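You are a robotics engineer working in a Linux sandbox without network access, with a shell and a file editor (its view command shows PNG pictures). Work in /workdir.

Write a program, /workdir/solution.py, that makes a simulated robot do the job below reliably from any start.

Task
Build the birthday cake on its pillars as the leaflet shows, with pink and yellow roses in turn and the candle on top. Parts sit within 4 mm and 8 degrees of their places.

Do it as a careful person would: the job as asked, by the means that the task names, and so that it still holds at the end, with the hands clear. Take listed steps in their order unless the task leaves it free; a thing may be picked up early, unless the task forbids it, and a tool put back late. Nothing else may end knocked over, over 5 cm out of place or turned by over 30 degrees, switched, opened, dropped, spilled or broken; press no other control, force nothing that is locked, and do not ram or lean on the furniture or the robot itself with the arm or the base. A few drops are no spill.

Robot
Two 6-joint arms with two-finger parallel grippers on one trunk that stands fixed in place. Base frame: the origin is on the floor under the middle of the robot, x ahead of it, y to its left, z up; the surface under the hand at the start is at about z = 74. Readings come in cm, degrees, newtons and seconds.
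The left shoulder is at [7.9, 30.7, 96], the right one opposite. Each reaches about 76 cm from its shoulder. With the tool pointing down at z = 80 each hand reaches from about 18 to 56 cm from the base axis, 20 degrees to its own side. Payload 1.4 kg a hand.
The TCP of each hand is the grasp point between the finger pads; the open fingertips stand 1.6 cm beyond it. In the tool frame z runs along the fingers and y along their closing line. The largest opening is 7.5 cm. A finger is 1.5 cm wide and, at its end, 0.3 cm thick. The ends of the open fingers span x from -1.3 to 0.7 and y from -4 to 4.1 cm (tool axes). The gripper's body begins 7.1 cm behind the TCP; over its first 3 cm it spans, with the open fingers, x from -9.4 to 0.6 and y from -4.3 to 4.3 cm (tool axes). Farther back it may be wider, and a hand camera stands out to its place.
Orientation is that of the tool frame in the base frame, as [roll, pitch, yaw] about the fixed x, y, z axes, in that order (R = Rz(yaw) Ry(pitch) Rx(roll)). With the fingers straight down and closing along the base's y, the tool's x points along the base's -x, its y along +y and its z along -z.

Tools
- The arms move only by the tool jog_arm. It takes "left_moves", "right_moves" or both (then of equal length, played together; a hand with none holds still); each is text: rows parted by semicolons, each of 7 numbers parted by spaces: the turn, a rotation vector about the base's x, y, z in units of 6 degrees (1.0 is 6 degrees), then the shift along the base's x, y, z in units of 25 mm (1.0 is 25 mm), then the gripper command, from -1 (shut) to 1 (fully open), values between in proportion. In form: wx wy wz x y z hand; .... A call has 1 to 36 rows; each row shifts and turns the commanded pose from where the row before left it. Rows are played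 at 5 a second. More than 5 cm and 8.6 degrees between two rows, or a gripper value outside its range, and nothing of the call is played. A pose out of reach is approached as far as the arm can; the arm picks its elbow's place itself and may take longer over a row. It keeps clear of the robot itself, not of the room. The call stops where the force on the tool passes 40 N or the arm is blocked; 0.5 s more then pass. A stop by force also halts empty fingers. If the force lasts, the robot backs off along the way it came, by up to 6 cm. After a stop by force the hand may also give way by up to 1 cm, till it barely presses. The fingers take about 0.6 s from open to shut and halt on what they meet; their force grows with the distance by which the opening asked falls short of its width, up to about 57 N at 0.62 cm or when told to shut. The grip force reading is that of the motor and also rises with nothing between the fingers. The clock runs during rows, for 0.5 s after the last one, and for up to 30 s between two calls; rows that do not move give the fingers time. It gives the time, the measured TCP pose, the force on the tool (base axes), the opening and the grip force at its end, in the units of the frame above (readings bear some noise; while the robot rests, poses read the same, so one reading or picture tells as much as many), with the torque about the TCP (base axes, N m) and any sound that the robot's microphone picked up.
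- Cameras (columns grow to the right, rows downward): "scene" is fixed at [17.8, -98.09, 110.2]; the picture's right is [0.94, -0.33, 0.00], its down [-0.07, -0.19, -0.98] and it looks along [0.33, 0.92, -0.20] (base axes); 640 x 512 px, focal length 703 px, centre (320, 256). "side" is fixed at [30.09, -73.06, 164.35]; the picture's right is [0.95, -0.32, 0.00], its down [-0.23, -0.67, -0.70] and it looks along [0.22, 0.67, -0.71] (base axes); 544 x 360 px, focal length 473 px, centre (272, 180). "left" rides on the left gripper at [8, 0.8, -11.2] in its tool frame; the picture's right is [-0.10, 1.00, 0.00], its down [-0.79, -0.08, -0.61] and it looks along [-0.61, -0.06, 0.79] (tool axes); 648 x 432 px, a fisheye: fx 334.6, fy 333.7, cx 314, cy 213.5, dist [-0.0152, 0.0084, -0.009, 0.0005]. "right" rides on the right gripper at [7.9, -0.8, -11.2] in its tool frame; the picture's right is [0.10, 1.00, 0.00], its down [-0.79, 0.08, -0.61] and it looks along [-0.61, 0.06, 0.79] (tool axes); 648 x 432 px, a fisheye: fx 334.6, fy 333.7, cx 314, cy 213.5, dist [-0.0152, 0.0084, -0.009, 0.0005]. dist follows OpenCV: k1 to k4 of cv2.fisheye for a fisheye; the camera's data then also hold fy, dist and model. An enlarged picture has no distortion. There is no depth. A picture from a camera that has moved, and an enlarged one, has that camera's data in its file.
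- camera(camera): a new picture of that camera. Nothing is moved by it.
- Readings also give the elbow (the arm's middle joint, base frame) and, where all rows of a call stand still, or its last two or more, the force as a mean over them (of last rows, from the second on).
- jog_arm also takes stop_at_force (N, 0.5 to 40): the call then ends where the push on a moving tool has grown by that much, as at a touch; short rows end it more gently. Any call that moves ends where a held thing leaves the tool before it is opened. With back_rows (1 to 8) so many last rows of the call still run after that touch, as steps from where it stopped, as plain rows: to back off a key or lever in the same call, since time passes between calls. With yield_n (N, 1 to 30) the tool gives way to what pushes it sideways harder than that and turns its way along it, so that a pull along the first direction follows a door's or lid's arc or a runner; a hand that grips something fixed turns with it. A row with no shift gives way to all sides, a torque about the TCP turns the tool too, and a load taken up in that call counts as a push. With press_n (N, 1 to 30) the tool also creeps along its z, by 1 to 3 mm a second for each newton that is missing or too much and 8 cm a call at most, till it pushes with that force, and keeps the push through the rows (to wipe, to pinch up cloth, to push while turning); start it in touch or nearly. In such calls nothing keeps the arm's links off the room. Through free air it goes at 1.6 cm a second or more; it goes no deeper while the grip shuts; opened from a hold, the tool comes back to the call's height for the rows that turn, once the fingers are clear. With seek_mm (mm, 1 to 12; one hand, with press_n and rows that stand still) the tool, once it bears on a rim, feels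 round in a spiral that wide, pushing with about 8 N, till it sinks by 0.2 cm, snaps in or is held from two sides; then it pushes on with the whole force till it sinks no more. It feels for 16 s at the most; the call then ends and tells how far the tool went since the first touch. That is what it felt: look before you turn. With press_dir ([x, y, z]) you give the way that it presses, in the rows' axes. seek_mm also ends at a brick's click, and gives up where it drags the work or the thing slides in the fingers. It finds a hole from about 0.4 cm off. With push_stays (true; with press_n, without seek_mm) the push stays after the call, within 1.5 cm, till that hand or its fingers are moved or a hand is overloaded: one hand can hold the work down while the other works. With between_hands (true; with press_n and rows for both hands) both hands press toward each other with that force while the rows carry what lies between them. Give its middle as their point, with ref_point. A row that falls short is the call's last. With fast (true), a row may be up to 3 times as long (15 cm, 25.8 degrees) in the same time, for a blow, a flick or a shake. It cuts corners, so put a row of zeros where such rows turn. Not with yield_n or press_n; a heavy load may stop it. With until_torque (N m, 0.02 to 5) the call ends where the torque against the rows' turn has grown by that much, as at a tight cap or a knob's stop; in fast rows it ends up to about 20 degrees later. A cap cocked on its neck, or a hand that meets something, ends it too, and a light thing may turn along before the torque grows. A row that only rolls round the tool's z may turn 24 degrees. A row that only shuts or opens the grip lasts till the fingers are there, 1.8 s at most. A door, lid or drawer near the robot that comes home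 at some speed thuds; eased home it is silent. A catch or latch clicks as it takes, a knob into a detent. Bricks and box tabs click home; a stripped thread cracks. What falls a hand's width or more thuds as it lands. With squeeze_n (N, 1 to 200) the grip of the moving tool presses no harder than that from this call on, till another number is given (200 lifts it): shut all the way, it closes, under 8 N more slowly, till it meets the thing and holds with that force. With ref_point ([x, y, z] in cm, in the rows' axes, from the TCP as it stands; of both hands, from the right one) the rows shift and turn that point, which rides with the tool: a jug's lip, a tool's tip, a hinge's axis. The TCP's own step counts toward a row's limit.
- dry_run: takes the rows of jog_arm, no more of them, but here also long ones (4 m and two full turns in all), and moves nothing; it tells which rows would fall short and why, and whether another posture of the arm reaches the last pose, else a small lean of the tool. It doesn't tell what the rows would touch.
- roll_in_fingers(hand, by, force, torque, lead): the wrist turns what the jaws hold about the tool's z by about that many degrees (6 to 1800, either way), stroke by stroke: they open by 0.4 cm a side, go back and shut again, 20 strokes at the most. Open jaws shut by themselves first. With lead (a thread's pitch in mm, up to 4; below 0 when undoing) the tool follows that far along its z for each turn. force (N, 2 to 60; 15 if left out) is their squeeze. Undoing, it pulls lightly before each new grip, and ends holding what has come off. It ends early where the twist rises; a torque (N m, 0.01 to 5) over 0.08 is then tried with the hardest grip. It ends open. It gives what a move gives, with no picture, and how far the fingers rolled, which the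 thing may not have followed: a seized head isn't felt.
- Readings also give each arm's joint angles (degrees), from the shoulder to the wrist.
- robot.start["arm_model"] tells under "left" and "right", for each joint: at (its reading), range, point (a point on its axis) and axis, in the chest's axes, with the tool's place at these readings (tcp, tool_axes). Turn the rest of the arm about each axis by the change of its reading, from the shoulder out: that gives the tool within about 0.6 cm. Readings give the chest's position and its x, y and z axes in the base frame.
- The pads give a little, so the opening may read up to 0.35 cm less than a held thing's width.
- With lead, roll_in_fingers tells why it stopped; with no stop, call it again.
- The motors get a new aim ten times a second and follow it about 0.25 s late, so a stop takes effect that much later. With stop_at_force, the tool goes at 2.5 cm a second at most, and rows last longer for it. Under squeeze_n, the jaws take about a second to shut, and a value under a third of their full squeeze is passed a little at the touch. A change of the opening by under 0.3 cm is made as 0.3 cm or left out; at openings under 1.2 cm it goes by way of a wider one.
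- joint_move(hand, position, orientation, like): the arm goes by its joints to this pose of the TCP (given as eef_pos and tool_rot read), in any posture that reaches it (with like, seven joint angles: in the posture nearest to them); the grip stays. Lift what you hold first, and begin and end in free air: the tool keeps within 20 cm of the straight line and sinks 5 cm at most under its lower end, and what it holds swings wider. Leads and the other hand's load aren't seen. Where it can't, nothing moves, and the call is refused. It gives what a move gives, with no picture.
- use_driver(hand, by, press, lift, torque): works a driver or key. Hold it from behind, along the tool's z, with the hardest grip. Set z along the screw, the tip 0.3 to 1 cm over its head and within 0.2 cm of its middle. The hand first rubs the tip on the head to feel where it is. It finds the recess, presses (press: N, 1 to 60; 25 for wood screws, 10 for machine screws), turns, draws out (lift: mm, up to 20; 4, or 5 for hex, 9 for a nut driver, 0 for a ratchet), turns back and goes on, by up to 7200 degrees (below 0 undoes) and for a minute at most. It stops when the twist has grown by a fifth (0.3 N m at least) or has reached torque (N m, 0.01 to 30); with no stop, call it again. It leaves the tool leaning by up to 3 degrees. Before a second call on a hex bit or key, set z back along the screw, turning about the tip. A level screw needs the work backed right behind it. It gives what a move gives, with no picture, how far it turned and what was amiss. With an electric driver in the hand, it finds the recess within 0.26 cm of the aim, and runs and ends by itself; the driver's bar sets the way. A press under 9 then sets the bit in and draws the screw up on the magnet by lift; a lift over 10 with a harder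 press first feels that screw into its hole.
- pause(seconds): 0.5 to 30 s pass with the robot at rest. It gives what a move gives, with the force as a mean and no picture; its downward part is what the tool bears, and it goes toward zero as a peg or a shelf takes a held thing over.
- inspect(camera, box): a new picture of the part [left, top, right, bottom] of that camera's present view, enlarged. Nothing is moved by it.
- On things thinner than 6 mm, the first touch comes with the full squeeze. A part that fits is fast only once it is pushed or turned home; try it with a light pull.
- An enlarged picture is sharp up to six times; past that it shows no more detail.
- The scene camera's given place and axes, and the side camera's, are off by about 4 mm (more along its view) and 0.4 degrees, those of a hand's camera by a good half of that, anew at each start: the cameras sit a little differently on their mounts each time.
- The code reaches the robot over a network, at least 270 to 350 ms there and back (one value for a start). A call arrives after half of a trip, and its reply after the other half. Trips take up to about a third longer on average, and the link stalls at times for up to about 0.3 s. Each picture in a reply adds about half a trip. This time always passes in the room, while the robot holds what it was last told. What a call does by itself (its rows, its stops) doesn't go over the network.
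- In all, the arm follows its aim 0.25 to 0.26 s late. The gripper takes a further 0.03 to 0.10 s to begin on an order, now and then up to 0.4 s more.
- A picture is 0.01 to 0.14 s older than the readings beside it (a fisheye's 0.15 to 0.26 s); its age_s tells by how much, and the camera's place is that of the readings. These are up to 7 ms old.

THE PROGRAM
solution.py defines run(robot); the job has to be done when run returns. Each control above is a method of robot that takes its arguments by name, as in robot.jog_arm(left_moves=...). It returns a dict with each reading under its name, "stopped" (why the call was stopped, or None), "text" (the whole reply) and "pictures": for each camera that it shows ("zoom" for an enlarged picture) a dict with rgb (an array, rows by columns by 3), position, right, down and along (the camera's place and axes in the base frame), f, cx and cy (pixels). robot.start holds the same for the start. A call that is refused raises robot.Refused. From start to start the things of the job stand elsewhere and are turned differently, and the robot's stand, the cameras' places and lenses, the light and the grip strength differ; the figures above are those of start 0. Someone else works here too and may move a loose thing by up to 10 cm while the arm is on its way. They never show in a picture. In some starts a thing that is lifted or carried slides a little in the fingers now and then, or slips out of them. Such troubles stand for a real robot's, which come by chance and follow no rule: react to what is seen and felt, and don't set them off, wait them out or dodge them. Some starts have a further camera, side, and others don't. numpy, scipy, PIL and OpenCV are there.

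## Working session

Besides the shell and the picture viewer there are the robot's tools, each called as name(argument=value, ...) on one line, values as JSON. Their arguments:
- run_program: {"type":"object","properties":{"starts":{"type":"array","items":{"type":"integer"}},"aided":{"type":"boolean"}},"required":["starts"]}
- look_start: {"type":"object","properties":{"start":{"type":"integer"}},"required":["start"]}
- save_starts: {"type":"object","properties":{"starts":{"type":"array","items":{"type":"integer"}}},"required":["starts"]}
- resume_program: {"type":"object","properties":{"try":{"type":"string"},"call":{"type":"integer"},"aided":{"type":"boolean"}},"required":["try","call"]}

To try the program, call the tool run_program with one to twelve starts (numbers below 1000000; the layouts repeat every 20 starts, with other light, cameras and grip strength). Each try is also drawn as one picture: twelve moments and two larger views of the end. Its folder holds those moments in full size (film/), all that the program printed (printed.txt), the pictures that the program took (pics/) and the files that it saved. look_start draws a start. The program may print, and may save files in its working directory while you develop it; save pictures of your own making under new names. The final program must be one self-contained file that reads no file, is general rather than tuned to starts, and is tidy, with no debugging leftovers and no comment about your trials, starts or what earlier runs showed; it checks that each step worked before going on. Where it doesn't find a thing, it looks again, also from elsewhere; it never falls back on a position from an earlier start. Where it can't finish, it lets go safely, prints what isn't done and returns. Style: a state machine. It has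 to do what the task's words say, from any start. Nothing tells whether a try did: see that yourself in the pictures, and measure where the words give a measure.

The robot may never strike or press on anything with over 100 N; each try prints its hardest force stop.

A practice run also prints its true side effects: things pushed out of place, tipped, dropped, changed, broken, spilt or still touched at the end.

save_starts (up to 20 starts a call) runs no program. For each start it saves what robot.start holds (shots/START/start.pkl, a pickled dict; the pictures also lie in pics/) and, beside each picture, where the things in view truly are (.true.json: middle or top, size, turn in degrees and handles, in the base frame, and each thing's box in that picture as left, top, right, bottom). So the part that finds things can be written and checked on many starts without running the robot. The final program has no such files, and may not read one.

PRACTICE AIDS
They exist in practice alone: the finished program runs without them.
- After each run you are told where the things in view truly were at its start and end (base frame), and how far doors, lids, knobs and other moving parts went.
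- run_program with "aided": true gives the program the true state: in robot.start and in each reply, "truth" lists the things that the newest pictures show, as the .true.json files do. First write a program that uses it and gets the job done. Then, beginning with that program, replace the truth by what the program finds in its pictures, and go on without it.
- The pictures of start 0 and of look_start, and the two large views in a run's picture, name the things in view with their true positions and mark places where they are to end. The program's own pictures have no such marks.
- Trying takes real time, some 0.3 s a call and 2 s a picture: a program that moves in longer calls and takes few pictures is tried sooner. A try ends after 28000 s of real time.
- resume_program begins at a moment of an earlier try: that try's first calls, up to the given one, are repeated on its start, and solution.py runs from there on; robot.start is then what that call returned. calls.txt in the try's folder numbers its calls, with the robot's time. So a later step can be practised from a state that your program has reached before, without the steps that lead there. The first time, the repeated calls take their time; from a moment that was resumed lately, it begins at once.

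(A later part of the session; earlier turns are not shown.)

```bash
cd /workdir && ls && wc -l src/* solution.py && cat src/10_geometry.py src/20_vision.py
```

```text
__pycache__
pics
runs
shots
solution.py
src
start0
tools
   290 src/10_geometry.py
   281 src/20_vision.py
   174 src/30_arms.py
   227 src/35_scene.py
   355 src/40_task.py
   115 src/90_dev.py
  1443 solution.py
  2885 total
"""Builds the birthday cake in the leaflet's order: pillars, pink roses, yellow roses, plate, top tier, candle.

The arms' readings are too rough for the pegs, so each grasp and each insertion is steered by sight:
solid models of the kit are fitted to the outlines in the pictures, which tells where the hands, the
held part and its seat truly are. Lengths are in cm; poses are 4 x 4 matrices in the base frame.
"""
import itertools
from collections import namedtuple

import cv2
import numpy as np
from scipy.spatial import ConvexHull
from scipy.spatial.transform import Rotation

UP = np.array([0.0, 0.0, 1.0])
norm = np.linalg.norm


# ---------------------------------------------------------------- poses

def unit(v):
    return v / np.maximum(norm(v, axis=-1, keepdims=True), 1e-9)


def turn(vector):
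    return Rotation.from_rotvec(vector).as_matrix()


def turn_vector(matrix):
    return Rotation.from_matrix(matrix).as_rotvec()


def yawed(degrees):
    return turn(np.radians(degrees) * UP)


def heading(vector):
    return np.degrees(np.arctan2(vector[1], vector[0]))


def wrapped(angle, period=360.0):
    return (angle + period / 2) % period - period / 2


def pose(position=(0, 0, 0), axes=None):
    T = np.eye(4)
    T[:3, 3] = position
    if axes is not None:
        T[:3, :3] = axes
    return T


def inverse(T):
    return pose(-T[:3, 3] @ T[:3, :3], T[:3, :3].T)


def carried(T, points):
    return np.asarray(points, float) @ T[:3, :3].T + T[:3, 3]


def shifted(T, by):
    return pose(T[:3, 3] + by, T[:3, :3])


def line_between(A, B):
    """Poses on the straight way from A to B, about a centimetre apart."""
    shift, spin = B[:3, 3] - A[:3, 3], turn_vector(B[:3, :3] @ A[:3, :3].T)
    shares = np.linspace(0, 1, int(norm(shift) + 15 * norm(spin)) + 2)
    return np.array([pose(A[:3, 3] + s * shift, turn(s * spin) @ A[:3, :3]) for s in shares])


def swing(a, b):
    """The smallest turn that takes direction a to direction b."""
    axis = np.cross(a, b)
    return turn(unit(axis) * np.arctan2(norm(axis), a @ b))


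def lean(T):
    """Degrees between a pose's z axis and the vertical."""
    return np.degrees(np.arccos(np.clip(T[2, 2], -1, 1)))


class Frame:
    """A pose, which may ride on another frame."""

    def __init__(self, local=None, parent=None):
        self.local = pose() if local is None else local
        self.parent = parent

    @property
    def T(self):
        return self.local if self.parent is None else self.parent.T @ self.local

    @T.setter
    def T(self, T):
        self.local = T if self.parent is None else inverse(self.parent.T) @ T

    @property
    def position(self):
        return self.T[:3, 3]

    def attach(self, parent):
        T = self.T
        self.parent = parent
        self.T = T

    def rides_on(self, frame):
        return self is frame or (self.parent is not None and self.parent.rides_on(frame))


# ---------------------------------------------------------------- solid models

# Each colour as log brightness, log(red / green) and log(green / blue). Only the steps from one colour
# to the next are looked for, which a camera's exposure and colour cast leave alone.
COLOURS = {
    "white": (0.0, 0.0, 0.0), "cream": (-0.1, 0.015, 0.06), "wood": (-0.5, 0.15, 0.25),
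    "blue": (-0.5, -0.18, -0.17), "wax": (-0.55, -0.34, -0.29), "pink": (-0.3, 0.26, -0.1),
    "rose": (-0.45, 0.48, -0.17), "yellow": (-0.45, 0.14, 0.75), "silver": (-0.3, 0.0, 0.0),
    "hole": (-1.15, 0.18, 0.38), "pink hole": (-1.15, 0.36, -0.12), "shade": (-0.55, 0.0, 0.0),
    "black": (-1.3, 0.0, 0.0),
}
COLOUR_NAMES = list(COLOURS)
COLOUR_TABLE = np.array(list(COLOURS.values()))


class Solid:
    """A convex piece of one colour. slack is how far its real outline may stray; None keeps it out of fits."""

    def __init__(self, points, colour, slack=0.01):
        points = np.asarray(points, float)
        hull = ConvexHull(points)
        self.colour, self.slack = COLOUR_NAMES.index(colour), slack
        self.points = points[hull.vertices]
        self.centre = (points.min(0) + points.max(0)) / 2
        self.radius = norm(points - self.centre, axis=1).max()
        self.planes = np.unique(hull.equations.round(6), axis=0)
        ends, faces = [], []
        for face, neighbours in enumerate(hull.neighbors):
            for corner, other in enumerate(neighbours):
                pair = hull.equations[[face, other]]
                if face < other and np.abs(pair[0] - pair[1]).max() > 1e-5:
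                    a, b = points[np.delete(hull.simplices[face], corner)]
                    cuts = np.linspace(a, b, int(norm(b - a) / 1.5) + 2)
                    ends += list(zip(cuts, cuts[1:]))
                    faces += [pair] * (len(cuts) - 1)
        self.edges, self.edge_faces = np.array(ends), np.array(faces)

    def outline(self, eye):
        """The edges that bound the piece as seen from eye."""
        facing = self.edge_faces @ np.append(eye, 1) > 0
        return self.edges[facing[:, 0] != facing[:, 1]]

    def hit(self, eye, rays):
        """How far each ray from eye runs before it enters the piece; infinite where it misses."""
        rate = rays @ self.planes[:, :3].T
        reach = -(self.planes @ np.append(eye, 1)) / np.where(np.abs(rate) < 1e-9, 1e-9, rate)
        enter = np.where(rate < -1e-9, reach, -np.inf).max(1)
        leave = np.where(rate < -1e-9, np.inf, reach).min(1)
        return np.where((enter < leave) & (enter > 0), enter, np.inf)

    def distance(self, points):
        """A lower bound of each point's distance from the piece; negative inside."""
        return (points @ self.planes[:, :3].T + self.planes[:, 3]).max(-1)


def block(x, y, z, colour, slack=0.01):
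    return Solid(list(itertools.product(x, y, z)), colour, slack)


def lathe(profile, colour, slack=0.01, at=(0, 0)):
    """A convex solid of revolution from (radius, height) pairs."""
    sides = 24 + 4 * int(max(r for r, _ in profile))
    angles = np.arange(sides) * 2 * np.pi / sides
    return Solid([(at[0] + r * np.cos(a), at[1] + r * np.sin(a), z) for r, z in profile for a in angles], colour, slack)


def hole(radius, z, at=(0, 0), colour="hole"):
    return lathe([(radius, z), (radius, z + 0.004)], colour, 0.005, at)


def on_ring(radius, degrees):
    return [radius * yawed(a)[:2, 0] for a in degrees]


class Body(Frame):
    def __init__(self, name, solids, local=None, parent=None):
        super().__init__(local, parent)
        self.name, self.solids = name, solids


TABLE = 74.0

# The board's frame lies in the middle of its top, with x across it toward the pillar racks.
ROSE_SLOTS = [(-10, side * y, 2.0) for side in (1, -1) for y in (16, 22.5, 29)]
PILLAR_SLOTS = [(10, side * y, 3.0) for side in (1, -1) for y in (23, 29)]
CANDLE_SLOT = (0, -29, 2.0)
PLATE_STAND = (0, 22, 1.2)
BOARD_THICKNESS = 0.8

# The cake's frame lies in the middle of its top; each part's frame lies at its foot.
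CAKE_HEIGHT = 7.2
PILLAR_HOLES = on_ring(3.394, range(45, 360, 90))
ROSE_HOLES = on_ring(6.3, range(30, 360, 60))


def board_solids():
    solids = [block((-14, 14), (-33, 33), (-BOARD_THICKNESS - 0.1, -0.03), "blue", 0.04),
              block((-1.3, 1.3), (-30.3, -27.7), (0, 2), "wood", 0.02),
              lathe([(2, 0), (2, PLATE_STAND[2])], "wood", 0.02, PLATE_STAND)]
    for side in (1, -1):
        solids.append(block((-11.3, -8.7), (side * 14.7, side * 30.3), (0, 2), "wood", 0.02))
        solids.append(block((8.7, 11.3), (side * 21.7, side * 30.3), (0, 3), "wood", 0.02))
    solids += [hole(0.38, slot[2], slot) for slot in ROSE_SLOTS + [CANDLE_SLOT]]
    return solids + [hole(0.68, slot[2], slot) for slot in PILLAR_SLOTS]


def cake_solids():
    return ([lathe([(10, -7.2), (10, -6.2)], "silver", None), lathe([(8, -6.2), (8, 0)], "cream", 0.04),
             lathe([(8.3, -6.2), (8.5, -5.85), (8.3, -5.5)], "pink", None),
             lathe([(8.1, -0.5), (8.25, -0.27), (8.1, -0.05)], "pink", 0.08)]
            + [hole(0.65, 0, at) for at in PILLAR_HOLES] + [hole(0.35, 0, at) for at in ROSE_HOLES])


def pillar_solids():
    return [lathe([(0.4, 0), (0.6, 0.45), (0.6, 6.2)], "white"), lathe([(0.84, 6.2), (0.84, 6.5)], "white"),
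            lathe([(0.79, 6.5), (0.79, 10.2)], "white", 0.025), lathe([(0.84, 10.2), (0.84, 10.5)], "white"),
            lathe([(0.3, 10.5), (0.3, 10.9), (0.15, 11.3)], "white")]


def rose_solids(colour):
    return [lathe([(0.12, 0), (0.3, 0.4), (0.3, 1.6)], "white"), lathe([(0.74, 1.6), (1.05, 2.0)], colour, 0.04),
            lathe([(1.13, 2.0), (1.13, 2.77)], colour, 0.05), lathe([(0.84, 2.77), (0.84, 3.0)], colour, 0.05),
            lathe([(0.5, 3.0), (0.5, 3.2)], colour, 0.05)]


def plate_solids():
    return ([lathe([(4.7, 0), (4.7, 0.4)], "white", 0.08), lathe([(0.6, 0.4), (0.6, 2.7), (0.35, 3.1)], "white")]
            + [hole(0.39, 0.4, at, "shade") for at in PILLAR_HOLES])


def tier_solids():
    beads = [lathe([(0.26, 4.45), (0.26, 4.65), (0.12, 4.78)], "cream", None, at) for at in on_ring(2.6, range(0, 360, 10))]
    return [lathe([(2.8, 0), (2.8, 4.5)], "pink"), hole(0.35, 4.5, colour="pink hole")] + beads


def candle_solids():
    return [lathe([(0.12, 0), (0.3, 0.4), (0.3, 1.4)], "white"), lathe([(0.8, 1.4), (0.8, 2.0)], "white"),
            lathe([(0.6, 2.0), (0.6, 5.7), (0.2, 6.2)], "wax")]


# A finger in the tool frame, from its tip back: z, least x, inner y and outer y (both from the pad).
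FINGER = [(1.5, -0.8, 0.0, 0.24), (-1.0, -2.7, 0.05, 0.75), (-5.0, -6.2, 0.3, 2.35), (-6.1, -9.4, 0.4, 2.35)]
FINGER_BACK = 0.65
FINGERTIP = np.array([0.7, 0.0, 1.6])
FULL_OPENING = 7.5


def gripper_blocks(opening):
    """The fingers, the gripper's body, the wrist and the camera on its stalk, each by its 2 x 2 x 2 corners."""
    blocks = [[[[(x, side * (opening / 2 + y), z) for y in (inner, outer)] for x in (front, FINGER_BACK)]
               for z, front, inner, outer in pair] for side in (1, -1) for pair in zip(FINGER, FINGER[1:])]
    half = max(4.3, opening / 2 + 2.35)
    for spans in (((-9.4, 0.6), (-half, half), (-6.3, -7.1)), ((-9.4, 0.6), (-4.3, 4.3), (-7.1, -10.1)),
                  ((-8, -1), (-3.5, 3.5), (-10.1, -22)), ((-1, 10.5), (-2.2, 2.2), (-11.3, -13.5))):
        blocks.append(list(itertools.product(*spans)))
    return [np.reshape(corners, (2, 2, 2, 3)) for corners in blocks]


def gripper_solids(opening):
    return [Solid(corners.reshape(8, 3), "black", None) for corners in gripper_blocks(opening)]


def gripper_points(opening):
    """Points all over the gripper's surface, closest together on the fingers."""
    points = []
    for corners in gripper_blocks(opening):
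        spacing = 0.45 if corners[..., 2].max() > -2 else 1.2
        shares = [np.linspace(0, 1, int(norm(np.diff(corners, axis=k), axis=-1).max() / spacing) + 2) for k in range(3)]
        grid = np.einsum("ia,jb,kc,abcd->ijkd", *(np.c_[1 - s, s] for s in shares), corners)
        skin = np.ones(grid.shape[:3], bool)
        skin[1:-1, 1:-1, 1:-1] = False
        points.append(grid[skin])
    return np.vstack(points)


def finger_face_solids(opening):
    """The fingers' narrow sides, which face the hand's camera."""
    return [Solid([(x, side * (opening / 2 + y), z) for z, _, inner, outer in pair for y in (inner, outer)
                   for x in (FINGER_BACK - 0.01, FINGER_BACK)], "black")
            for side in (1, -1) for pair in zip(FINGER, FINGER[1:])]


# ---------------------------------------------------------------- pictures

class View:
    """A picture, with the frame of the camera that took it."""

    def __init__(self, picture, camera):
        self.picture, self.camera = picture, camera
        self.rgb = np.asarray(picture["rgb"], np.float32)
        self.size = np.array(self.rgb.shape[1::-1])
        self.f = picture["f"]
        self.smooth = cv2.GaussianBlur(self.rgb, (0, 0), 0.8)
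        self.layers = {}

    def project(self, points):
        x, y, z = np.moveaxis(carried(inverse(self.camera.T), points), -1, 0)
        p = self.picture
        if p.get("model") == "fisheye":
            r = np.hypot(x, y) + 1e-9
            angle = np.arctan2(r, z)
            inner = np.minimum(angle, 1.2)
            scale = angle * (1 + sum(k * inner ** (2 * i + 2) for i, k in enumerate(p["dist"]))) / r
        else:
            scale = 1 / np.maximum(z, 0.05)
        return np.stack([p["cx"] - 0.5 + self.f * x * scale, p["cy"] - 0.5 + p.get("fy", self.f) * y * scale], -1)

    def slope(self, points):
        """How the pixel of each point moves with the point (N x 2 x 3)."""
        return np.stack([self.project(points + step) - self.project(points - step) for step in np.eye(3) * 0.01], -1) / 0.02

    def shows(self, pixels, margin=5):
        inside = np.all((pixels > margin) & (pixels < self.size - 1 - margin), -1)
        if self.picture.get("model") == "fisheye":
            inside &= norm(pixels - (self.picture["cx"], self.picture["cy"]), axis=-1) < 0.99 * self.f
        return inside

    def colours(self, pixels, blur):
        """The picture, blurred, at these pixels (N x M x 2), in the terms of COLOURS."""
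        if blur not in self.layers:
            r, g, b = cv2.split(np.log(cv2.GaussianBlur(self.rgb, (0, 0), blur) + 8))
            self.layers[blur] = cv2.merge([(r + g + b) / 3, r - g, g - b])
        return sampled(self.layers[blur], pixels)


def sampled(image, pixels):
    return cv2.remap(image, pixels.astype(np.float32), None, cv2.INTER_LINEAR, borderMode=cv2.BORDER_REPLICATE)


def first_hits(eye, targets, bodies):
    """For the rays from eye through the targets: the distance, body index and colour of what each meets first."""
    rays = unit(targets - eye)
    depth, owner, colour = np.full(len(rays), np.inf), np.full(len(rays), -1), np.full(len(rays), -1)
    for index, body in enumerate(bodies):
        back = inverse(body.T)
        origin, local = carried(back, eye), rays @ back[:3, :3].T
        for solid in body.solids:
            to_centre = solid.centre - origin
            near = np.flatnonzero((local @ to_centre) ** 2 > to_centre @ to_centre - solid.radius ** 2)
            if len(near):
                reach = solid.hit(origin, local[near])
                nearer = reach < depth[near]
                near = near[nearer]
                depth[near], owner[near], colour[near] = reach[nearer], index, solid.colour
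    return depth, owner, colour


class Outline:
    """Points along the visible outlines of some bodies in a view, with the colour step to expect at each."""

    SPACING = 5.0

    def __init__(self, view, bodies, world, whole=False):
        """whole is for an outline that is to be tried elsewhere: it keeps the points outside the picture."""
        self.view, self.bodies, self.whole = view, bodies, whole
        # Past the kit lies the wooden table, or else something pale: the leaflet or a wall.
        self.backdrops = ("wood", "blue", "cream") if whole else ("wood", "white")
        eye = view.camera.position
        edges, tags = [np.zeros((0, 2, 3))], [np.zeros((0, 6))]
        for index, body in enumerate(bodies):
            T = body.T
            origin = carried(inverse(T), eye)
            for solid in body.solids:
                if solid.slack is not None:
                    edges.append(carried(T, solid.outline(origin)))
                    tags.append(np.tile([index, solid.colour, solid.slack, *carried(T, solid.points.mean(0))],
                                        (len(edges[-1]), 1)))
        edges, tags = np.concatenate(edges), np.concatenate(tags)
        ends = view.project(edges)
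        lengths = norm(ends[:, 1] - ends[:, 0], axis=1) * view.shows(ends, -1000 if whole else -100).all(1)
        total = np.cumsum(lengths)
        marks = np.arange(self.SPACING / 2, lengths.sum() - 1e-6, self.SPACING)
        on = np.searchsorted(total, marks)
        edges, tags = edges[on], tags[on]
        along = edges[:, 0] - edges[:, 1]
        points = edges[:, 1] + along * ((total[on] - marks) / lengths[on])[:, None]
        outward = unit(np.cross(along, points - eye))
        outward *= np.sign(np.sum(outward * (points - tags[:, 3:]), 1))[:, None]
        pixels, slope = view.project(points), view.slope(points)
        normals = unit(np.einsum("nij,nj->ni", slope, along))[:, ::-1] * (1, -1)
        gain = np.einsum("ni,nij,nj->n", normals, slope, outward)
        normals *= np.sign(gain)[:, None]
        gain = np.maximum(np.abs(gain), 1e-3)

        everything = bodies + [body for body in world if body not in bodies]
        aside = outward * (2.0 / gain)[:, None]
        _, inner_owner, inner = first_hits(eye, points - aside, everything)
        depth, outer_owner, outer = first_hits(eye, points + aside, everything)
        owner = tags[:, 0].astype(int)
        open_sight = first_hits(eye, points + 0.02 * outward, everything)[0] > norm(points - eye, axis=1) - 0.3
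        keep = ((view.shows(pixels) | whole) & open_sight & (inner_owner == owner) & (inner == tags[:, 1])
                & (outer != inner) & ((outer_owner == owner) | (depth > norm(points - eye, axis=1) - 1.5))
                & (outer != COLOUR_NAMES.index("silver")) & (outer != COLOUR_NAMES.index("black")))
        self.points, self.pixels, self.normals, self.slope = points, pixels, normals, slope
        self.owner, self.slack, self.inner, self.outer = owner, tags[:, 2] * gain, inner, outer
        self.select(keep)

    def select(self, which):
        for name in ("points", "pixels", "normals", "slope", "owner", "slack", "inner", "outer"):
            setattr(self, name, getattr(self, name)[which])
        self.steps = [COLOUR_TABLE[self.inner] - COLOUR_TABLE[np.where(self.outer < 0, COLOUR_NAMES.index(name), self.outer)]
                      for name in self.backdrops]

    def thin(self, most):
        self.select(slice(None, None, len(self) // most + 1))

    def __len__(self):
        return len(self.points)

    def match(self, seen):
        """How well the colour steps seen (N x M x 3) agree with those expected, from 0 to 1."""
        # Shading upsets brightness, so it counts only at holes, and either way where the hues are alike.
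        dark = (self.inner >= COLOUR_NAMES.index("hole"))[:, None]
        weights = np.where(dark, (1, 0.1, 0.1), (0.01, 1, 1)).astype(np.float32)
        contrast = 0.0 if self.whole else seen[..., 0] ** 2 / (seen[..., 0] ** 2 + 0.005)
        best = 0
        for step in np.float32(self.steps):
            size = np.sum(weights * step ** 2, 1)[:, None]
            misses = (seen - step[:, None]) ** 2
            best = np.maximum(best, (size - np.einsum("nmc,nc->nm", misses, weights)) / (size + 0.002))
            best = np.maximum(best, 0.7 * contrast * (size < 0.01) * np.exp(-(misses[..., 1] + misses[..., 2]) / 0.03))
        return best

    def agreement(self, pixels, scale):
        """match() with the points moved to other pixels (N x M x 2), judged over about scale pixels."""
        across = scale * self.normals[:, None]
        seen = self.view.colours(pixels - across, scale / 2) - self.view.colours(pixels + across, scale / 2)
        return np.where(self.view.shows(pixels, 0), self.match(seen), 0.15)

    def edges(self, reach):
        """Candidate edges along each point's normal: their offsets in pixels and their merits (both N x M)."""
        offsets = np.arange(-reach - 1, reach + 1.1, 0.5)
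        line = self.pixels[:, None] + offsets[:, None] * self.normals[:, None]
        tangent = self.normals[:, None, ::-1] * (1, -1)
        profile = np.mean([sampled(self.view.smooth, line + k * tangent) for k in (-1.5, 0, 1.5)], 0)
        change = profile[:, 2:] - profile[:, :-2]
        sharp = norm(change - 0.5 * change.mean(2, keepdims=True), axis=2)
        before, here, after = sharp[:, :-2], np.ascontiguousarray(sharp[:, 1:-1]), sharp[:, 2:]
        peak = (here >= before) & (here > after)
        fitting = self.agreement(line[:, 2:-2], 3.0)
        # White before something pale has no colour step, but a clear edge there still tells a little.
        fitting = np.maximum(fitting, 0.15 * (self.inner == COLOUR_NAMES.index("white"))[:, None] * (here > 2.5))
        merit = peak * fitting * here / (cv2.dilate(here, np.ones((1, 11), np.uint8)) + 0.7)
        return offsets[2:-2] + peak * 0.25 * (after - before) / np.maximum(2 * here - before - after, 1e-6), merit

    def motion(self, free):
        """How each point's pixel moves with the free frame's parameters (N x 2 x K)."""
        sense = np.array([body.rides_on(free.frame) for body in self.bodies], float)[self.owner]
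        sense -= self.view.camera.rides_on(free.frame)
        arms = self.points - carried(free.frame.T, free.pivot)
        moves = np.cross(free.basis[None, :, :3], arms[:, None]) + free.basis[None, :, 3:]
        return np.einsum("n,nij,nkj->nik", sense, self.slope, moves)


class Free:
    """Lets a fit move a frame: by about so many cm and degrees, along and about some axes through a pivot."""

    def __init__(self, frame, cm, degrees, pivot=(0, 0, 0), axes=None):
        self.frame, self.pivot = frame, pivot
        axes = np.eye(3) if axes is None else axes
        spread = np.r_[np.radians(degrees) * np.ones(3), cm * np.ones(3)]
        self.basis = (np.kron(np.eye(2), axes.T) * spread[:, None])[spread > 0]
        self.spent = np.zeros(len(self.basis))

    def move(self, amounts):
        twist, T = amounts @ self.basis, self.frame.T
        pivot, R = carried(T, self.pivot), turn(twist[:3])
        self.frame.T = pose(pivot - R @ pivot + twist[3:], R) @ T
        self.spent += amounts


def search(views, bodies, world, free):
    """Moves one frame to where the outlines agree best with the views: trial poses, from coarse to fine."""
    dice = np.random.default_rng(0)
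    spread = np.eye(len(free.spent))
    for _ in range(2):
        outlines = [o for o in (Outline(view, bodies, world) for view in views) if len(o)]
        motions = [o.motion(free) for o in outlines]
        across = [np.einsum("ni,nik->nk", o.normals, m) for o, m in zip(outlines, motions)]
        count = sum(np.count_nonzero(np.abs(a).sum(1)) for a in across)
        if count < 8:
            return
        stiffness = sum(a.T @ a for a in across) / count
        best = np.zeros(len(free.spent))
        for _ in range(4):
            scale = 3.0 * 2 ** np.clip(np.round(np.log2(np.sqrt(np.trace(stiffness @ spread)) / 5 + 1e-9)), 0, 3)
            trials = np.vstack([best, dice.multivariate_normal(best, spread, 300)])
            scores = sum(o.agreement(o.pixels[:, None] + np.swapaxes(m @ trials.T, 1, 2), scale).sum(0)
                         for o, m in zip(outlines, motions)) / count
            strayed = norm(trials + free.spent, axis=1)
            leaders = trials[np.argsort(0.003 * strayed ** 2 + np.maximum(strayed - 3.5, 0) - scores)[:20]]
            spread = 0.25 * spread + 0.75 * np.atleast_2d(np.cov(leaders.T))
            best = leaders[0]
        free.move(best)


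def refine(views, bodies, world, frees):
    """Fits the free frames together to the edges in the views, to a fraction of a pixel."""
    cuts = np.cumsum([0] + [len(free.spent) for free in frees])
    for widths in ((5, 4, 3, 2), (2.5, 2, 1.5, 1.2), (1.2, 1, 1)):
        outlines = [o for o in (Outline(view, bodies, world) for view in views) if len(o)]
        if not outlines:
            return
        J = np.vstack([np.hstack([np.einsum("ni,nik->nk", o.normals, o.motion(free)) for free in frees]) for o in outlines])
        offsets, merit = (np.vstack(part) for part in zip(*(o.edges(10) for o in outlines)))
        slack = np.concatenate([o.slack for o in outlines])
        spent = np.concatenate([free.spent for free in frees])
        step, rows = np.zeros(len(spent)), np.arange(len(J))
        for width in widths:
            likely = merit * np.exp(-0.5 * (offsets - (J @ step)[:, None]) ** 2 / (width ** 2 + 2 * slack[:, None] ** 2))
            chosen = likely.argmax(1)
            weights = 0.3 * likely[rows, chosen] / (0.25 * width ** 2 + slack ** 2)
            step = np.linalg.solve(J.T @ (J * weights[:, None]) + np.eye(len(spent)),
                                   J.T @ (weights * offsets[rows, chosen]) - spent)
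        for free, a, b in zip(frees, cuts, cuts[1:]):
            free.move(step[a:b])


def support(views, bodies, world):
    """The share of the bodies' outlines that the views bear out, and the number of points that it rests on."""
    found = []
    for outline in (Outline(view, bodies, world) for view in views):
        if len(outline):
            offsets, merit = outline.edges(8)
            found += list(np.any((merit > 0.2) & (np.abs(offsets) < 1.2 + 1.5 * outline.slack[:, None]), 1))
    return (np.mean(found) if found else 0.0), len(found)


def sweep(views, body, world, poses, shifts, count=4):
    """Tries the body in each pose, moved by each shift; returns the likeliest few that differ, best first."""
    before, trials = body.T, []
    grain = np.sort(norm(shifts - shifts[0], axis=1))[min(1, len(shifts) - 1)]
    others = [other for other in world if not other.rides_on(body)]
    for T in poses:
        body.T = T
        scores = np.zeros(len(shifts))
        for outline in (Outline(view, [body], [], whole=True) for view in views):
            if len(outline):
                view = outline.view
                outline.thin(100)
                eye = view.camera.position
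                scale = 3.0 * 2 ** np.clip(np.round(np.log2(grain * view.f / norm(T[:3, 3] - eye) / 5 + 1e-9)), 0, 3)
                score = outline.agreement(view.project(outline.points[:, None] + shifts), scale).mean(0)
                if others:
                    middles = outline.points.mean(0) + shifts
                    score[first_hits(eye, middles, others)[0] < norm(middles - eye, axis=1) - 1] = 0.15
                scores += score
        trials += [(scores[i], shifted(T, shifts[i])) for i in np.argsort(-scores)[:10 * count]]
    body.T = before
    best = []
    for _, T in sorted(trials, key=lambda trial: -trial[0]):
        if all(norm(T[:3, 3] - B[:3, 3]) > 2.5 * grain or norm(T[:3, :3] - B[:3, :3]) > 0.6 for B in best):
            best.append(T)
            if len(best) == count:
                break
    return best


def grid(half_x, half_y, step):
    xs, ys = (np.arange(-(half // step), half // step + 1) * step for half in (half_x, half_y))
    return np.array(list(itertools.product(xs, ys, [0.0])))
```

```bash
cd /workdir && cat src/30_arms.py src/35_scene.py
```

```text
# ---------------------------------------------------------------- cameras and arms

class Trouble(Exception):
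    """Something did not work out."""


def camera_pose(picture):
    axes = np.array([picture["right"], picture["down"], picture["along"]]).T
    return pose(picture["position"], Rotation.from_matrix(axes).as_matrix())


class Camera(Frame):
    def __init__(self, robot, name, hand=None):
        super().__init__(parent=hand)
        self.robot, self.name = robot, name
        self.T = camera_pose(robot.start["pictures"][name])
        self.first = View(robot.start["pictures"][name], self)

    def wide(self):
        return View(self.robot.camera(camera=self.name)["pictures"][self.name], self)

    def close(self, point, radius):
        """An enlarged view of what lies within about radius of the point."""
        size = self.first.size
        half = np.clip(radius * self.first.f / norm(point - self.position), size[0] / 12, size[1] / 2 - 1)
        middle = np.clip(self.first.project(point), half / 2, size - half / 2)
        box = np.r_[np.maximum(middle - half, 0), np.minimum(middle + half, size)]
        return View(self.robot.inspect(camera=self.name, box=[int(v) for v in box])["pictures"]["zoom"], self)


def tool_axes(bearing, tilt):
    """The tool with level closing line, its fingers tilted out of the vertical toward the bearing."""
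    return yawed(bearing) @ turn((0, -np.radians(tilt), 0)) @ np.diag([-1.0, 1.0, -1.0])


def tool_bearing(T):
    return heading(np.cross(T[:3, 1], UP))


class Arm:
    """One arm. hand is where its tool truly is: the reading, corrected by what the last look found."""

    JOINTS = [0, 1, 3, 4, 5, 6]
    STRAIGHTEST_ELBOW = 20.0

    def __init__(self, robot, name):
        self.robot, self.name = robot, name
        self.side = 1 if name == "left" else -1
        self.hand = Body(name + " hand", [])
        self.shift_error, self.turn_error = np.zeros(3), np.eye(3)
        self.opening, self.width = FULL_OPENING, -1.0
        self.take_readings(robot.start)
        self.camera = Camera(robot, name, self.hand)
        model = robot.start["arm_model"][name]
        chest = pose(robot.start["chest position"], np.array(robot.start["chest axes"]).T)
        self.zero, self.limits, points, axes = (np.array(model[key], float)[self.JOINTS]
                                                for key in ("at", "range", "point", "axis"))
        self.limits[2, 0] = self.STRAIGHTEST_ELBOW
        self.joint_points, self.joint_axes = carried(chest, points), axes @ chest[:3, :3].T
        self.zero_tool = chest @ pose(model["tcp"], np.array(model["tool_axes"]).T)

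    def take_readings(self, reply):
        def value(key):
            return np.array(reply[f"{self.name}_{key}"], float)

        self.reading = pose(value("eef_pos"), Rotation.from_euler("xyz", value("tool_rot"), degrees=True).as_matrix())
        self.force = value("contact_force")
        if abs(value("gripper_width") - self.width) > 0.05:
            self.hand.solids = gripper_solids(value("gripper_width"))
        self.width = float(value("gripper_width"))
        self.hand.T = pose(self.reading[:3, 3] + self.shift_error, self.reading[:3, :3] @ self.turn_error)

    def learn_error(self):
        self.shift_error = self.hand.position - self.reading[:3, 3]
        self.turn_error = self.reading[:3, :3].T @ self.hand.T[:3, :3]

    def jog(self, shift=(0, 0, 0), pace=2.5, spin=(0, 0, 0), rest=1, **options):
        """Shifts the hand in a straight line, pace cm a row, while turning it by spin (degrees)."""
        count = int(np.clip(np.ceil(max(norm(shift) / pace, norm(spin) / 5)), 1, 36 - rest))
        steps = [np.r_[np.divide(spin, 6), np.divide(shift, 2.5)] / count] * count + [np.zeros(6)] * rest
        grip = 2 * self.opening / FULL_OPENING - 1
        rows = "; ".join(" ".join(f"{v:.5f}" for v in (*step, grip)) for step in steps)
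        reply = self.robot.jog_arm(**{self.name + "_moves": rows}, **options)
        self.take_readings(reply)
        if reply["stopped"]:
            raise Trouble(f"the {self.name} arm stopped: {reply['stopped']}")

    def go(self, goal, pace=2.5):
        """Sends the hand to a true pose. It gets a second try, as the first may only take a push off the joints."""
        for _ in range(2):
            spin = np.degrees(turn_vector(goal[:3, :3] @ self.hand.T[:3, :3].T))
            self.jog(goal[:3, 3] - self.hand.position, pace, spin)
            if norm(self.force) > 10:
                self.jog(self.hand.position - goal[:3, 3])
                raise Trouble(f"the {self.name} hand met something")
            if norm(goal[:3, 3] - self.hand.position) < 0.8:
                return
        raise Trouble(f"the {self.name} hand did not get to its place")

    def steer(self, goal, within, point=(0, 0, 0)):
        """Moves a short way to a true pose, and works off what the joints' friction leaves at a point of the hand."""
        self.go(goal, 0.5)
        for gain in (0.6, 0.4, 0.3, 0.5, 0.3, 0.5):
            miss = carried(goal, point) - carried(self.hand.T, point)
            if norm(miss * (1, 1, 0.5)) < within or self.bears_down():
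                return
            self.jog(gain * miss, rest=0)

    def bears_down(self):
        return self.force[2] > 4

    def open(self, opening):
        self.opening = min(opening, FULL_OPENING)
        self.jog()

    def shut(self, squeeze):
        """Shuts the fingers and waits until they stand still."""
        self.opening = 0.0
        for _ in range(6):
            before = self.width
            self.jog(rest=2, squeeze_n=squeeze)
            if before - self.width < 0.1:
                return

    def bearing_to(self, point):
        return heading(point - self.joint_points[0])

    def strain(self, goals):
        """For each tool pose, a cost that grows toward the joints' limits and is infinite out of reach."""
        angles = np.tile([20.0, 40, 75, 25, 90, 0], (len(goals), 1))
        for _ in range(25):
            R, p, axes, points = np.eye(3)[None], np.zeros((len(goals), 3)), [], []
            for point, axis, angle in zip(self.joint_points, self.joint_axes, np.radians(angles - self.zero).T):
                points.append(R @ point + p)
                R = R @ turn(angle[:, None] * axis)
                axes.append(R @ axis)
                p = points[-1] - R @ point
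            tcp = R @ self.zero_tool[:3, 3] + p
            miss = np.c_[goals[:, :3, 3] - self.shift_error - tcp, 20 * turn_vector(
                goals[:, :3, :3] @ np.swapaxes(R @ self.zero_tool[:3, :3] @ self.turn_error, 1, 2))]
            J = np.stack([np.c_[np.cross(a, tcp - q), 20 * a] for a, q in zip(axes, points)], 1)
            step = np.linalg.solve(J @ np.swapaxes(J, 1, 2) + np.eye(6), J @ miss[..., None])[..., 0]
            angles = np.clip(angles + np.clip(np.degrees(step), -20, 20), *self.limits.T)
        room = np.minimum(angles - self.limits[:, 0], self.limits[:, 1] - angles)
        cost = 3 * np.exp(-room / (5, 5, 9, 5, 5, 5)).sum(1)
        return np.where(norm(miss, axis=1) < 0.1, cost, np.inf)


def gaps(points, bodies):
    """For sets of points (K x N x 3), each set's distance from each body, up to 3 cm (K x bodies)."""
    found = np.full((len(points), len(bodies)), 3.0)
    sets = np.repeat(np.arange(len(points)), points.shape[1])
    points = points.reshape(-1, 3)
    for column, body in zip(found.T, bodies):
        corners = carried(body.T, np.vstack([solid.points for solid in body.solids]))
        near = np.flatnonzero(np.all((points > corners.min(0) - 3) & (points < corners.max(0) + 3), 1))
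        local = carried(inverse(body.T), points[near])
        for solid in body.solids:
            close = norm(local - solid.centre, axis=1) < solid.radius + 3
            if solid.radius > 0.5 and close.any():
                np.minimum.at(column, sets[near[close]], solid.distance(local[close]))
    return found


def placed_at(poses, points):
    return points @ np.swapaxes(poses[:, :3, :3], 1, 2) + poses[:, None, :3, 3]


def crowding(poses, points, bodies):
    """For each pose of some points, a cost that grows as they near the bodies, and steeply once they touch."""
    gap = gaps(placed_at(poses, points), bodies)
    return np.sum(np.exp(-np.maximum(gap, 0) / 0.4) + 0.1 * (3 - gap) / 3 + 10 * np.maximum(-gap, 0), 1)


# ---------------------------------------------------------------- the kit, and where it is

# width: where it is gripped. tip: the fingertips' height over its foot, and how far they reach past its axis.
# symmetry: the turn (degrees) after which it fits again, 0 if round. holders: its places on the board.
# peg: how deep it stands in them.
Kind = namedtuple("Kind", "solids width tip squeeze symmetry holders peg")
KINDS = {
    "top tier": Kind(tier_solids(), 5.6, (1.7, 0.3), 4, 0, [], 0.0),
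    "plate": Kind(plate_solids(), 1.2, (0.8, 0.3), 25, 90, [PLATE_STAND], 0.0),
    "pillar": Kind(pillar_solids(), 1.6, (7.1, 0.5), 20, 0, PILLAR_SLOTS, 3.0),
    "pink rose": Kind(rose_solids("rose"), 2.3, (1.95, -0.2), 10, 0, ROSE_SLOTS, 1.6),
    "yellow rose": Kind(rose_solids("yellow"), 2.3, (1.95, -0.2), 10, 0, ROSE_SLOTS, 1.6),
    "candle": Kind(candle_solids(), 1.2, (2.8, 0.4), 10, 0, [CANDLE_SLOT], 1.4),
}

# A thing counts as seen where the pictures bear out this share of its outline.
SEEN = 0.5


class Part(Body):
    """waist is the point between the pads; clear is the rise from the grasp that takes the fingers off the part."""

    def __init__(self, name):
        super().__init__(name, KINDS[name].solids)
        self.kind = KINDS[name]
        self.points = np.vstack([solid.points for solid in self.solids if solid.radius > 0.5])
        self.height = self.points[:, 2].max()
        self.waist = (self.kind.tip[0] + 0.8) * UP
        self.clear = (self.height - self.kind.tip[0] + 1.8) * UP


class Step:
    """One part's place: on which body, where its foot goes in that body's frame, and how far it sinks in."""

    def __init__(self, name, base, foot, sinks):
        self.name, self.base, self.foot, self.sinks = name, base, foot, sinks
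        self.part = None


def leaflet_steps():
    """The cake's frame faces away from the robot, as in the leaflet's view from above."""
    far_first = sorted(PILLAR_HOLES, key=lambda at: -round(at[0], 2))
    return ([Step("pillar", "cake", (*at, -6.0), 6.0) for at in far_first]
            + [Step("pink rose", "cake", (*at, -1.6), 1.6) for at in ROSE_HOLES[0::2]]
            + [Step("yellow rose", "cake", (*at, -1.6), 1.6) for at in ROSE_HOLES[5::-2]]
            + [Step("plate", "cake", (0, 0, 4.5), 0.8), Step("top tier", "plate", (0, 0, 0.4), 2.7),
               Step("candle", "top tier", (0, 0, 3.1), 1.4)])


def standing(body, cm, degrees=0.0):
    """The freedom of a thing that stands on something: it may slide and turn."""
    return Free(body, (cm, cm, 0.02), (0, 0, degrees))


class Scene:
    """What is where, as far as the cameras have shown."""

    def __init__(self, robot):
        self.arms = [Arm(robot, "left"), Arm(robot, "right")]
        self.fixed = [Camera(robot, name) for name in ("scene", "side") if name in robot.start["pictures"]]
        self.board, self.cake = Body("board", board_solids()), Body("cake", cake_solids())
        self.things = []

    @property
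    def world(self):
        return self.things + [arm.hand for arm in self.arms]

    def named(self, name):
        return [thing for thing in self.things if thing.name == name]

    def resting(self):
        return [thing for thing in self.things if not any(thing.rides_on(arm.hand) for arm in self.arms)]

    def on_board(self, point):
        return self.board.T @ pose(point)

    def base(self, step):
        if not self.named(step.base):
            raise Trouble(f"the {step.base} is not seen")
        return self.named(step.base)[0]

    def seat(self, step):
        return pose(carried(self.base(step).T, step.foot), self.cake.T[:3, :3])

    def fit(self, views, body, free):
        """Fits the body to the views. Returns the share of it that is seen: none, if the fit has strayed too far."""
        search(views, [body], self.world, free)
        refine(views, [body], self.world, [free])
        share, count = support(views, [body], self.world)
        return share * min(count / 15, 1) * (norm(free.spent) < 4)

    def fit_best(self, views, body, poses, freedom):
        """Fits the body from each of the poses and leaves it in the best. Returns the share of it that is seen."""
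        results = [(0.0, body.T)]
        for T in poses:
            body.T = T
            results.append((self.fit(views, body, freedom()), body.T))
        share, body.T = max(results, key=lambda result: result[0])
        return share

    def fit_near(self, views, body, free):
        """Fits the body close to where it should be. Returns whether it is seen there; if not, it stays as it was."""
        before = body.local
        seen = self.fit(views, body, free) > SEEN
        if not seen:
            body.local = before
        return seen

    def locate_hand(self, arm, views, landmarks=None):
        """Finds where the hand truly is, from the resting things in its camera's views."""
        landmarks = landmarks or self.resting()
        guess, results = arm.hand.T, []
        for cm, degrees in ((0.3, 1.0), (0.6, 3.0), (1.0, 5.0)):
            arm.hand.T = guess
            free = Free(arm.hand, cm, degrees)
            search(views[:1], landmarks, self.world, free)
            refine(views, landmarks, self.world, [free])
            results.append((support(views, landmarks, self.world)[0], arm.hand.T))
            if results[-1][0] > 0.8:
                break
        share, arm.hand.T = max(results, key=lambda result: result[0])
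        if share < 0.4:
            arm.hand.T = guess
            raise Trouble(f"the {arm.name} camera does not show what it should")
        arm.learn_error()

    def look(self, arm, point=None, radius=None):
        """Takes a wide view with the hand's camera, and a close one of a point; locates the hand by them."""
        views = [arm.camera.wide()] + ([] if point is None else [arm.camera.close(point, radius)])
        self.locate_hand(arm, views)
        return views

    def look_round(self):
        """Takes a wide view with every camera, and places the cameras by the board."""
        views = [camera.wide() for camera in self.fixed + [arm.camera for arm in self.arms]]
        if not self.things:
            self.calibrate(views)
        for arm, view in zip(self.arms, views[-2:]):
            self.locate_hand(arm, [view], [self.board])
        return views

    def find_board(self, view):
        """Seeks the board around the bluest patch of the table within the arms' reach."""
        spots = grid(35, 60, 1.0) + (50, 0, TABLE + BOARD_THICKNESS)
        pixels = view.project(spots)
        warmth = np.where(view.shows(pixels), view.colours(pixels[:, None], 1.5)[:, 0, 1:].sum(1), 10)
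        blue = spots[warmth < np.percentile(warmth, 2) + 0.12]
        poses = [pose(blue.mean(0), yawed(yaw)) for yaw in range(0, 360, 6)]
        likely = sweep([view], self.board, [], poses, grid(12, 12, 1.5), 6)
        return self.fit_best([view], self.board, likely, lambda: Free(self.board, (1.5, 1.5, 0.7), (0.3, 0.3, 3))) > SEEN

    def calibrate(self, views):
        """Finds the board, and how the cameras sit on their mounts: the hands' by the fingers, the others by the board."""
        if not any(self.find_board(view) for view in views):
            raise Trouble("the board is not seen")
        self.board.T = self.cake.T = pose(self.board.position, yawed(heading(self.board.T[:3, 0])))
        self.things = [self.board]
        for arm, view in zip(self.arms, views[-2:]):
            fingers = Body("fingers", finger_face_solids(arm.opening), parent=arm.hand)
            mount = Free(arm.camera, 0.25, 0.2)
            search([arm.camera.first, view], [fingers], [], mount)
            refine([arm.camera.first, view], [fingers], [], [mount])
        frees = [Free(camera, 0.6, 0.5) for camera in self.fixed] + [Free(arm.hand, 0.5, 3) for arm in self.arms]
        for view, free in zip(views, frees):
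            search([view], [self.board], self.world, free)
        refine(views, [self.board], self.world, frees + [Free(self.board, 2, (0, 0, 3))])

    def missing(self, views):
        """The loose things that the views should show, but do not."""
        loose = [thing for thing in self.things[1:] if thing.parent is None]
        seen = [(thing, *support(views, [thing], self.world)) for thing in loose]
        return [thing for thing, share, count in seen if count > 25 and share < 0.35]

    def find_standing(self, views, body, heights, period):
        """Seeks an upright thing all over the board and around it, then its turn in close views.

        Returns whether it is seen.
        """
        axes = yawed(heading(body.T[:3, 0]))
        poses = [pose(self.board.position + z * UP, axes) for z in heights]
        likely = sweep(views, body, self.world, poses, grid(24, 42, 1.0), 6)
        share = self.fit_best(views, body, likely, lambda: standing(body, 0.8))
        if period and share > SEEN / 2:
            views = [arm.camera.close(body.position, 10) for arm in self.arms]
            turned = [pose(body.position, yawed(yaw) @ axes) for yaw in np.arange(-period / 2, period / 2, 2)]
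            likely = sweep(views, body, [], turned, grid(0.3, 0.3, 0.3), 3)
            share = self.fit_best(views, body, likely, lambda: standing(body, 0.3, 2))
        return share > SEEN

    def find_cake(self, views):
        known = self.cake in self.things
        if known and self.fit_near(views, self.cake, standing(self.cake, 0.3, 2)):
            return
        if not self.find_standing(views, self.cake, [CAKE_HEIGHT], 180):
            raise Trouble("the cake is not seen")
        if not known:
            self.things.append(self.cake)

    def find_part(self, views, name):
        """Seeks one more part of this name: in its holders, or standing free. Returns whether it is found."""
        part = Part(name)
        kind = part.kind
        if kind.peg:
            places = [self.on_board(holder - kind.peg * UP) for holder in kind.holders]
            vacant = [T for T in places if all(norm(T[:3, 3] - thing.position) > 1 for thing in self.things)]
            found = any(self.fit_best(views, part, [T], lambda: standing(part, 0.08)) > SEEN for T in vacant)
        else:
            heights = [holder[2] for holder in kind.holders] + [0, -BOARD_THICKNESS]
            found = self.find_standing(views, part, heights, kind.symmetry)
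        if found:
            self.things.append(part)
        return found

    def take_stock(self, views, wanted):
        """Forgets the parts that are no longer where they were, and seeks those of the wanted that are lacking.

        Returns whether all are there.
        """
        self.find_cake(views)
        for thing in self.missing(views):
            self.things.remove(thing)
        for name in KINDS:
            while len(self.named(name)) < wanted.count(name) and self.find_part(views, name):
                pass
        return all(len(self.named(name)) == wanted.count(name) for name in KINDS)
```

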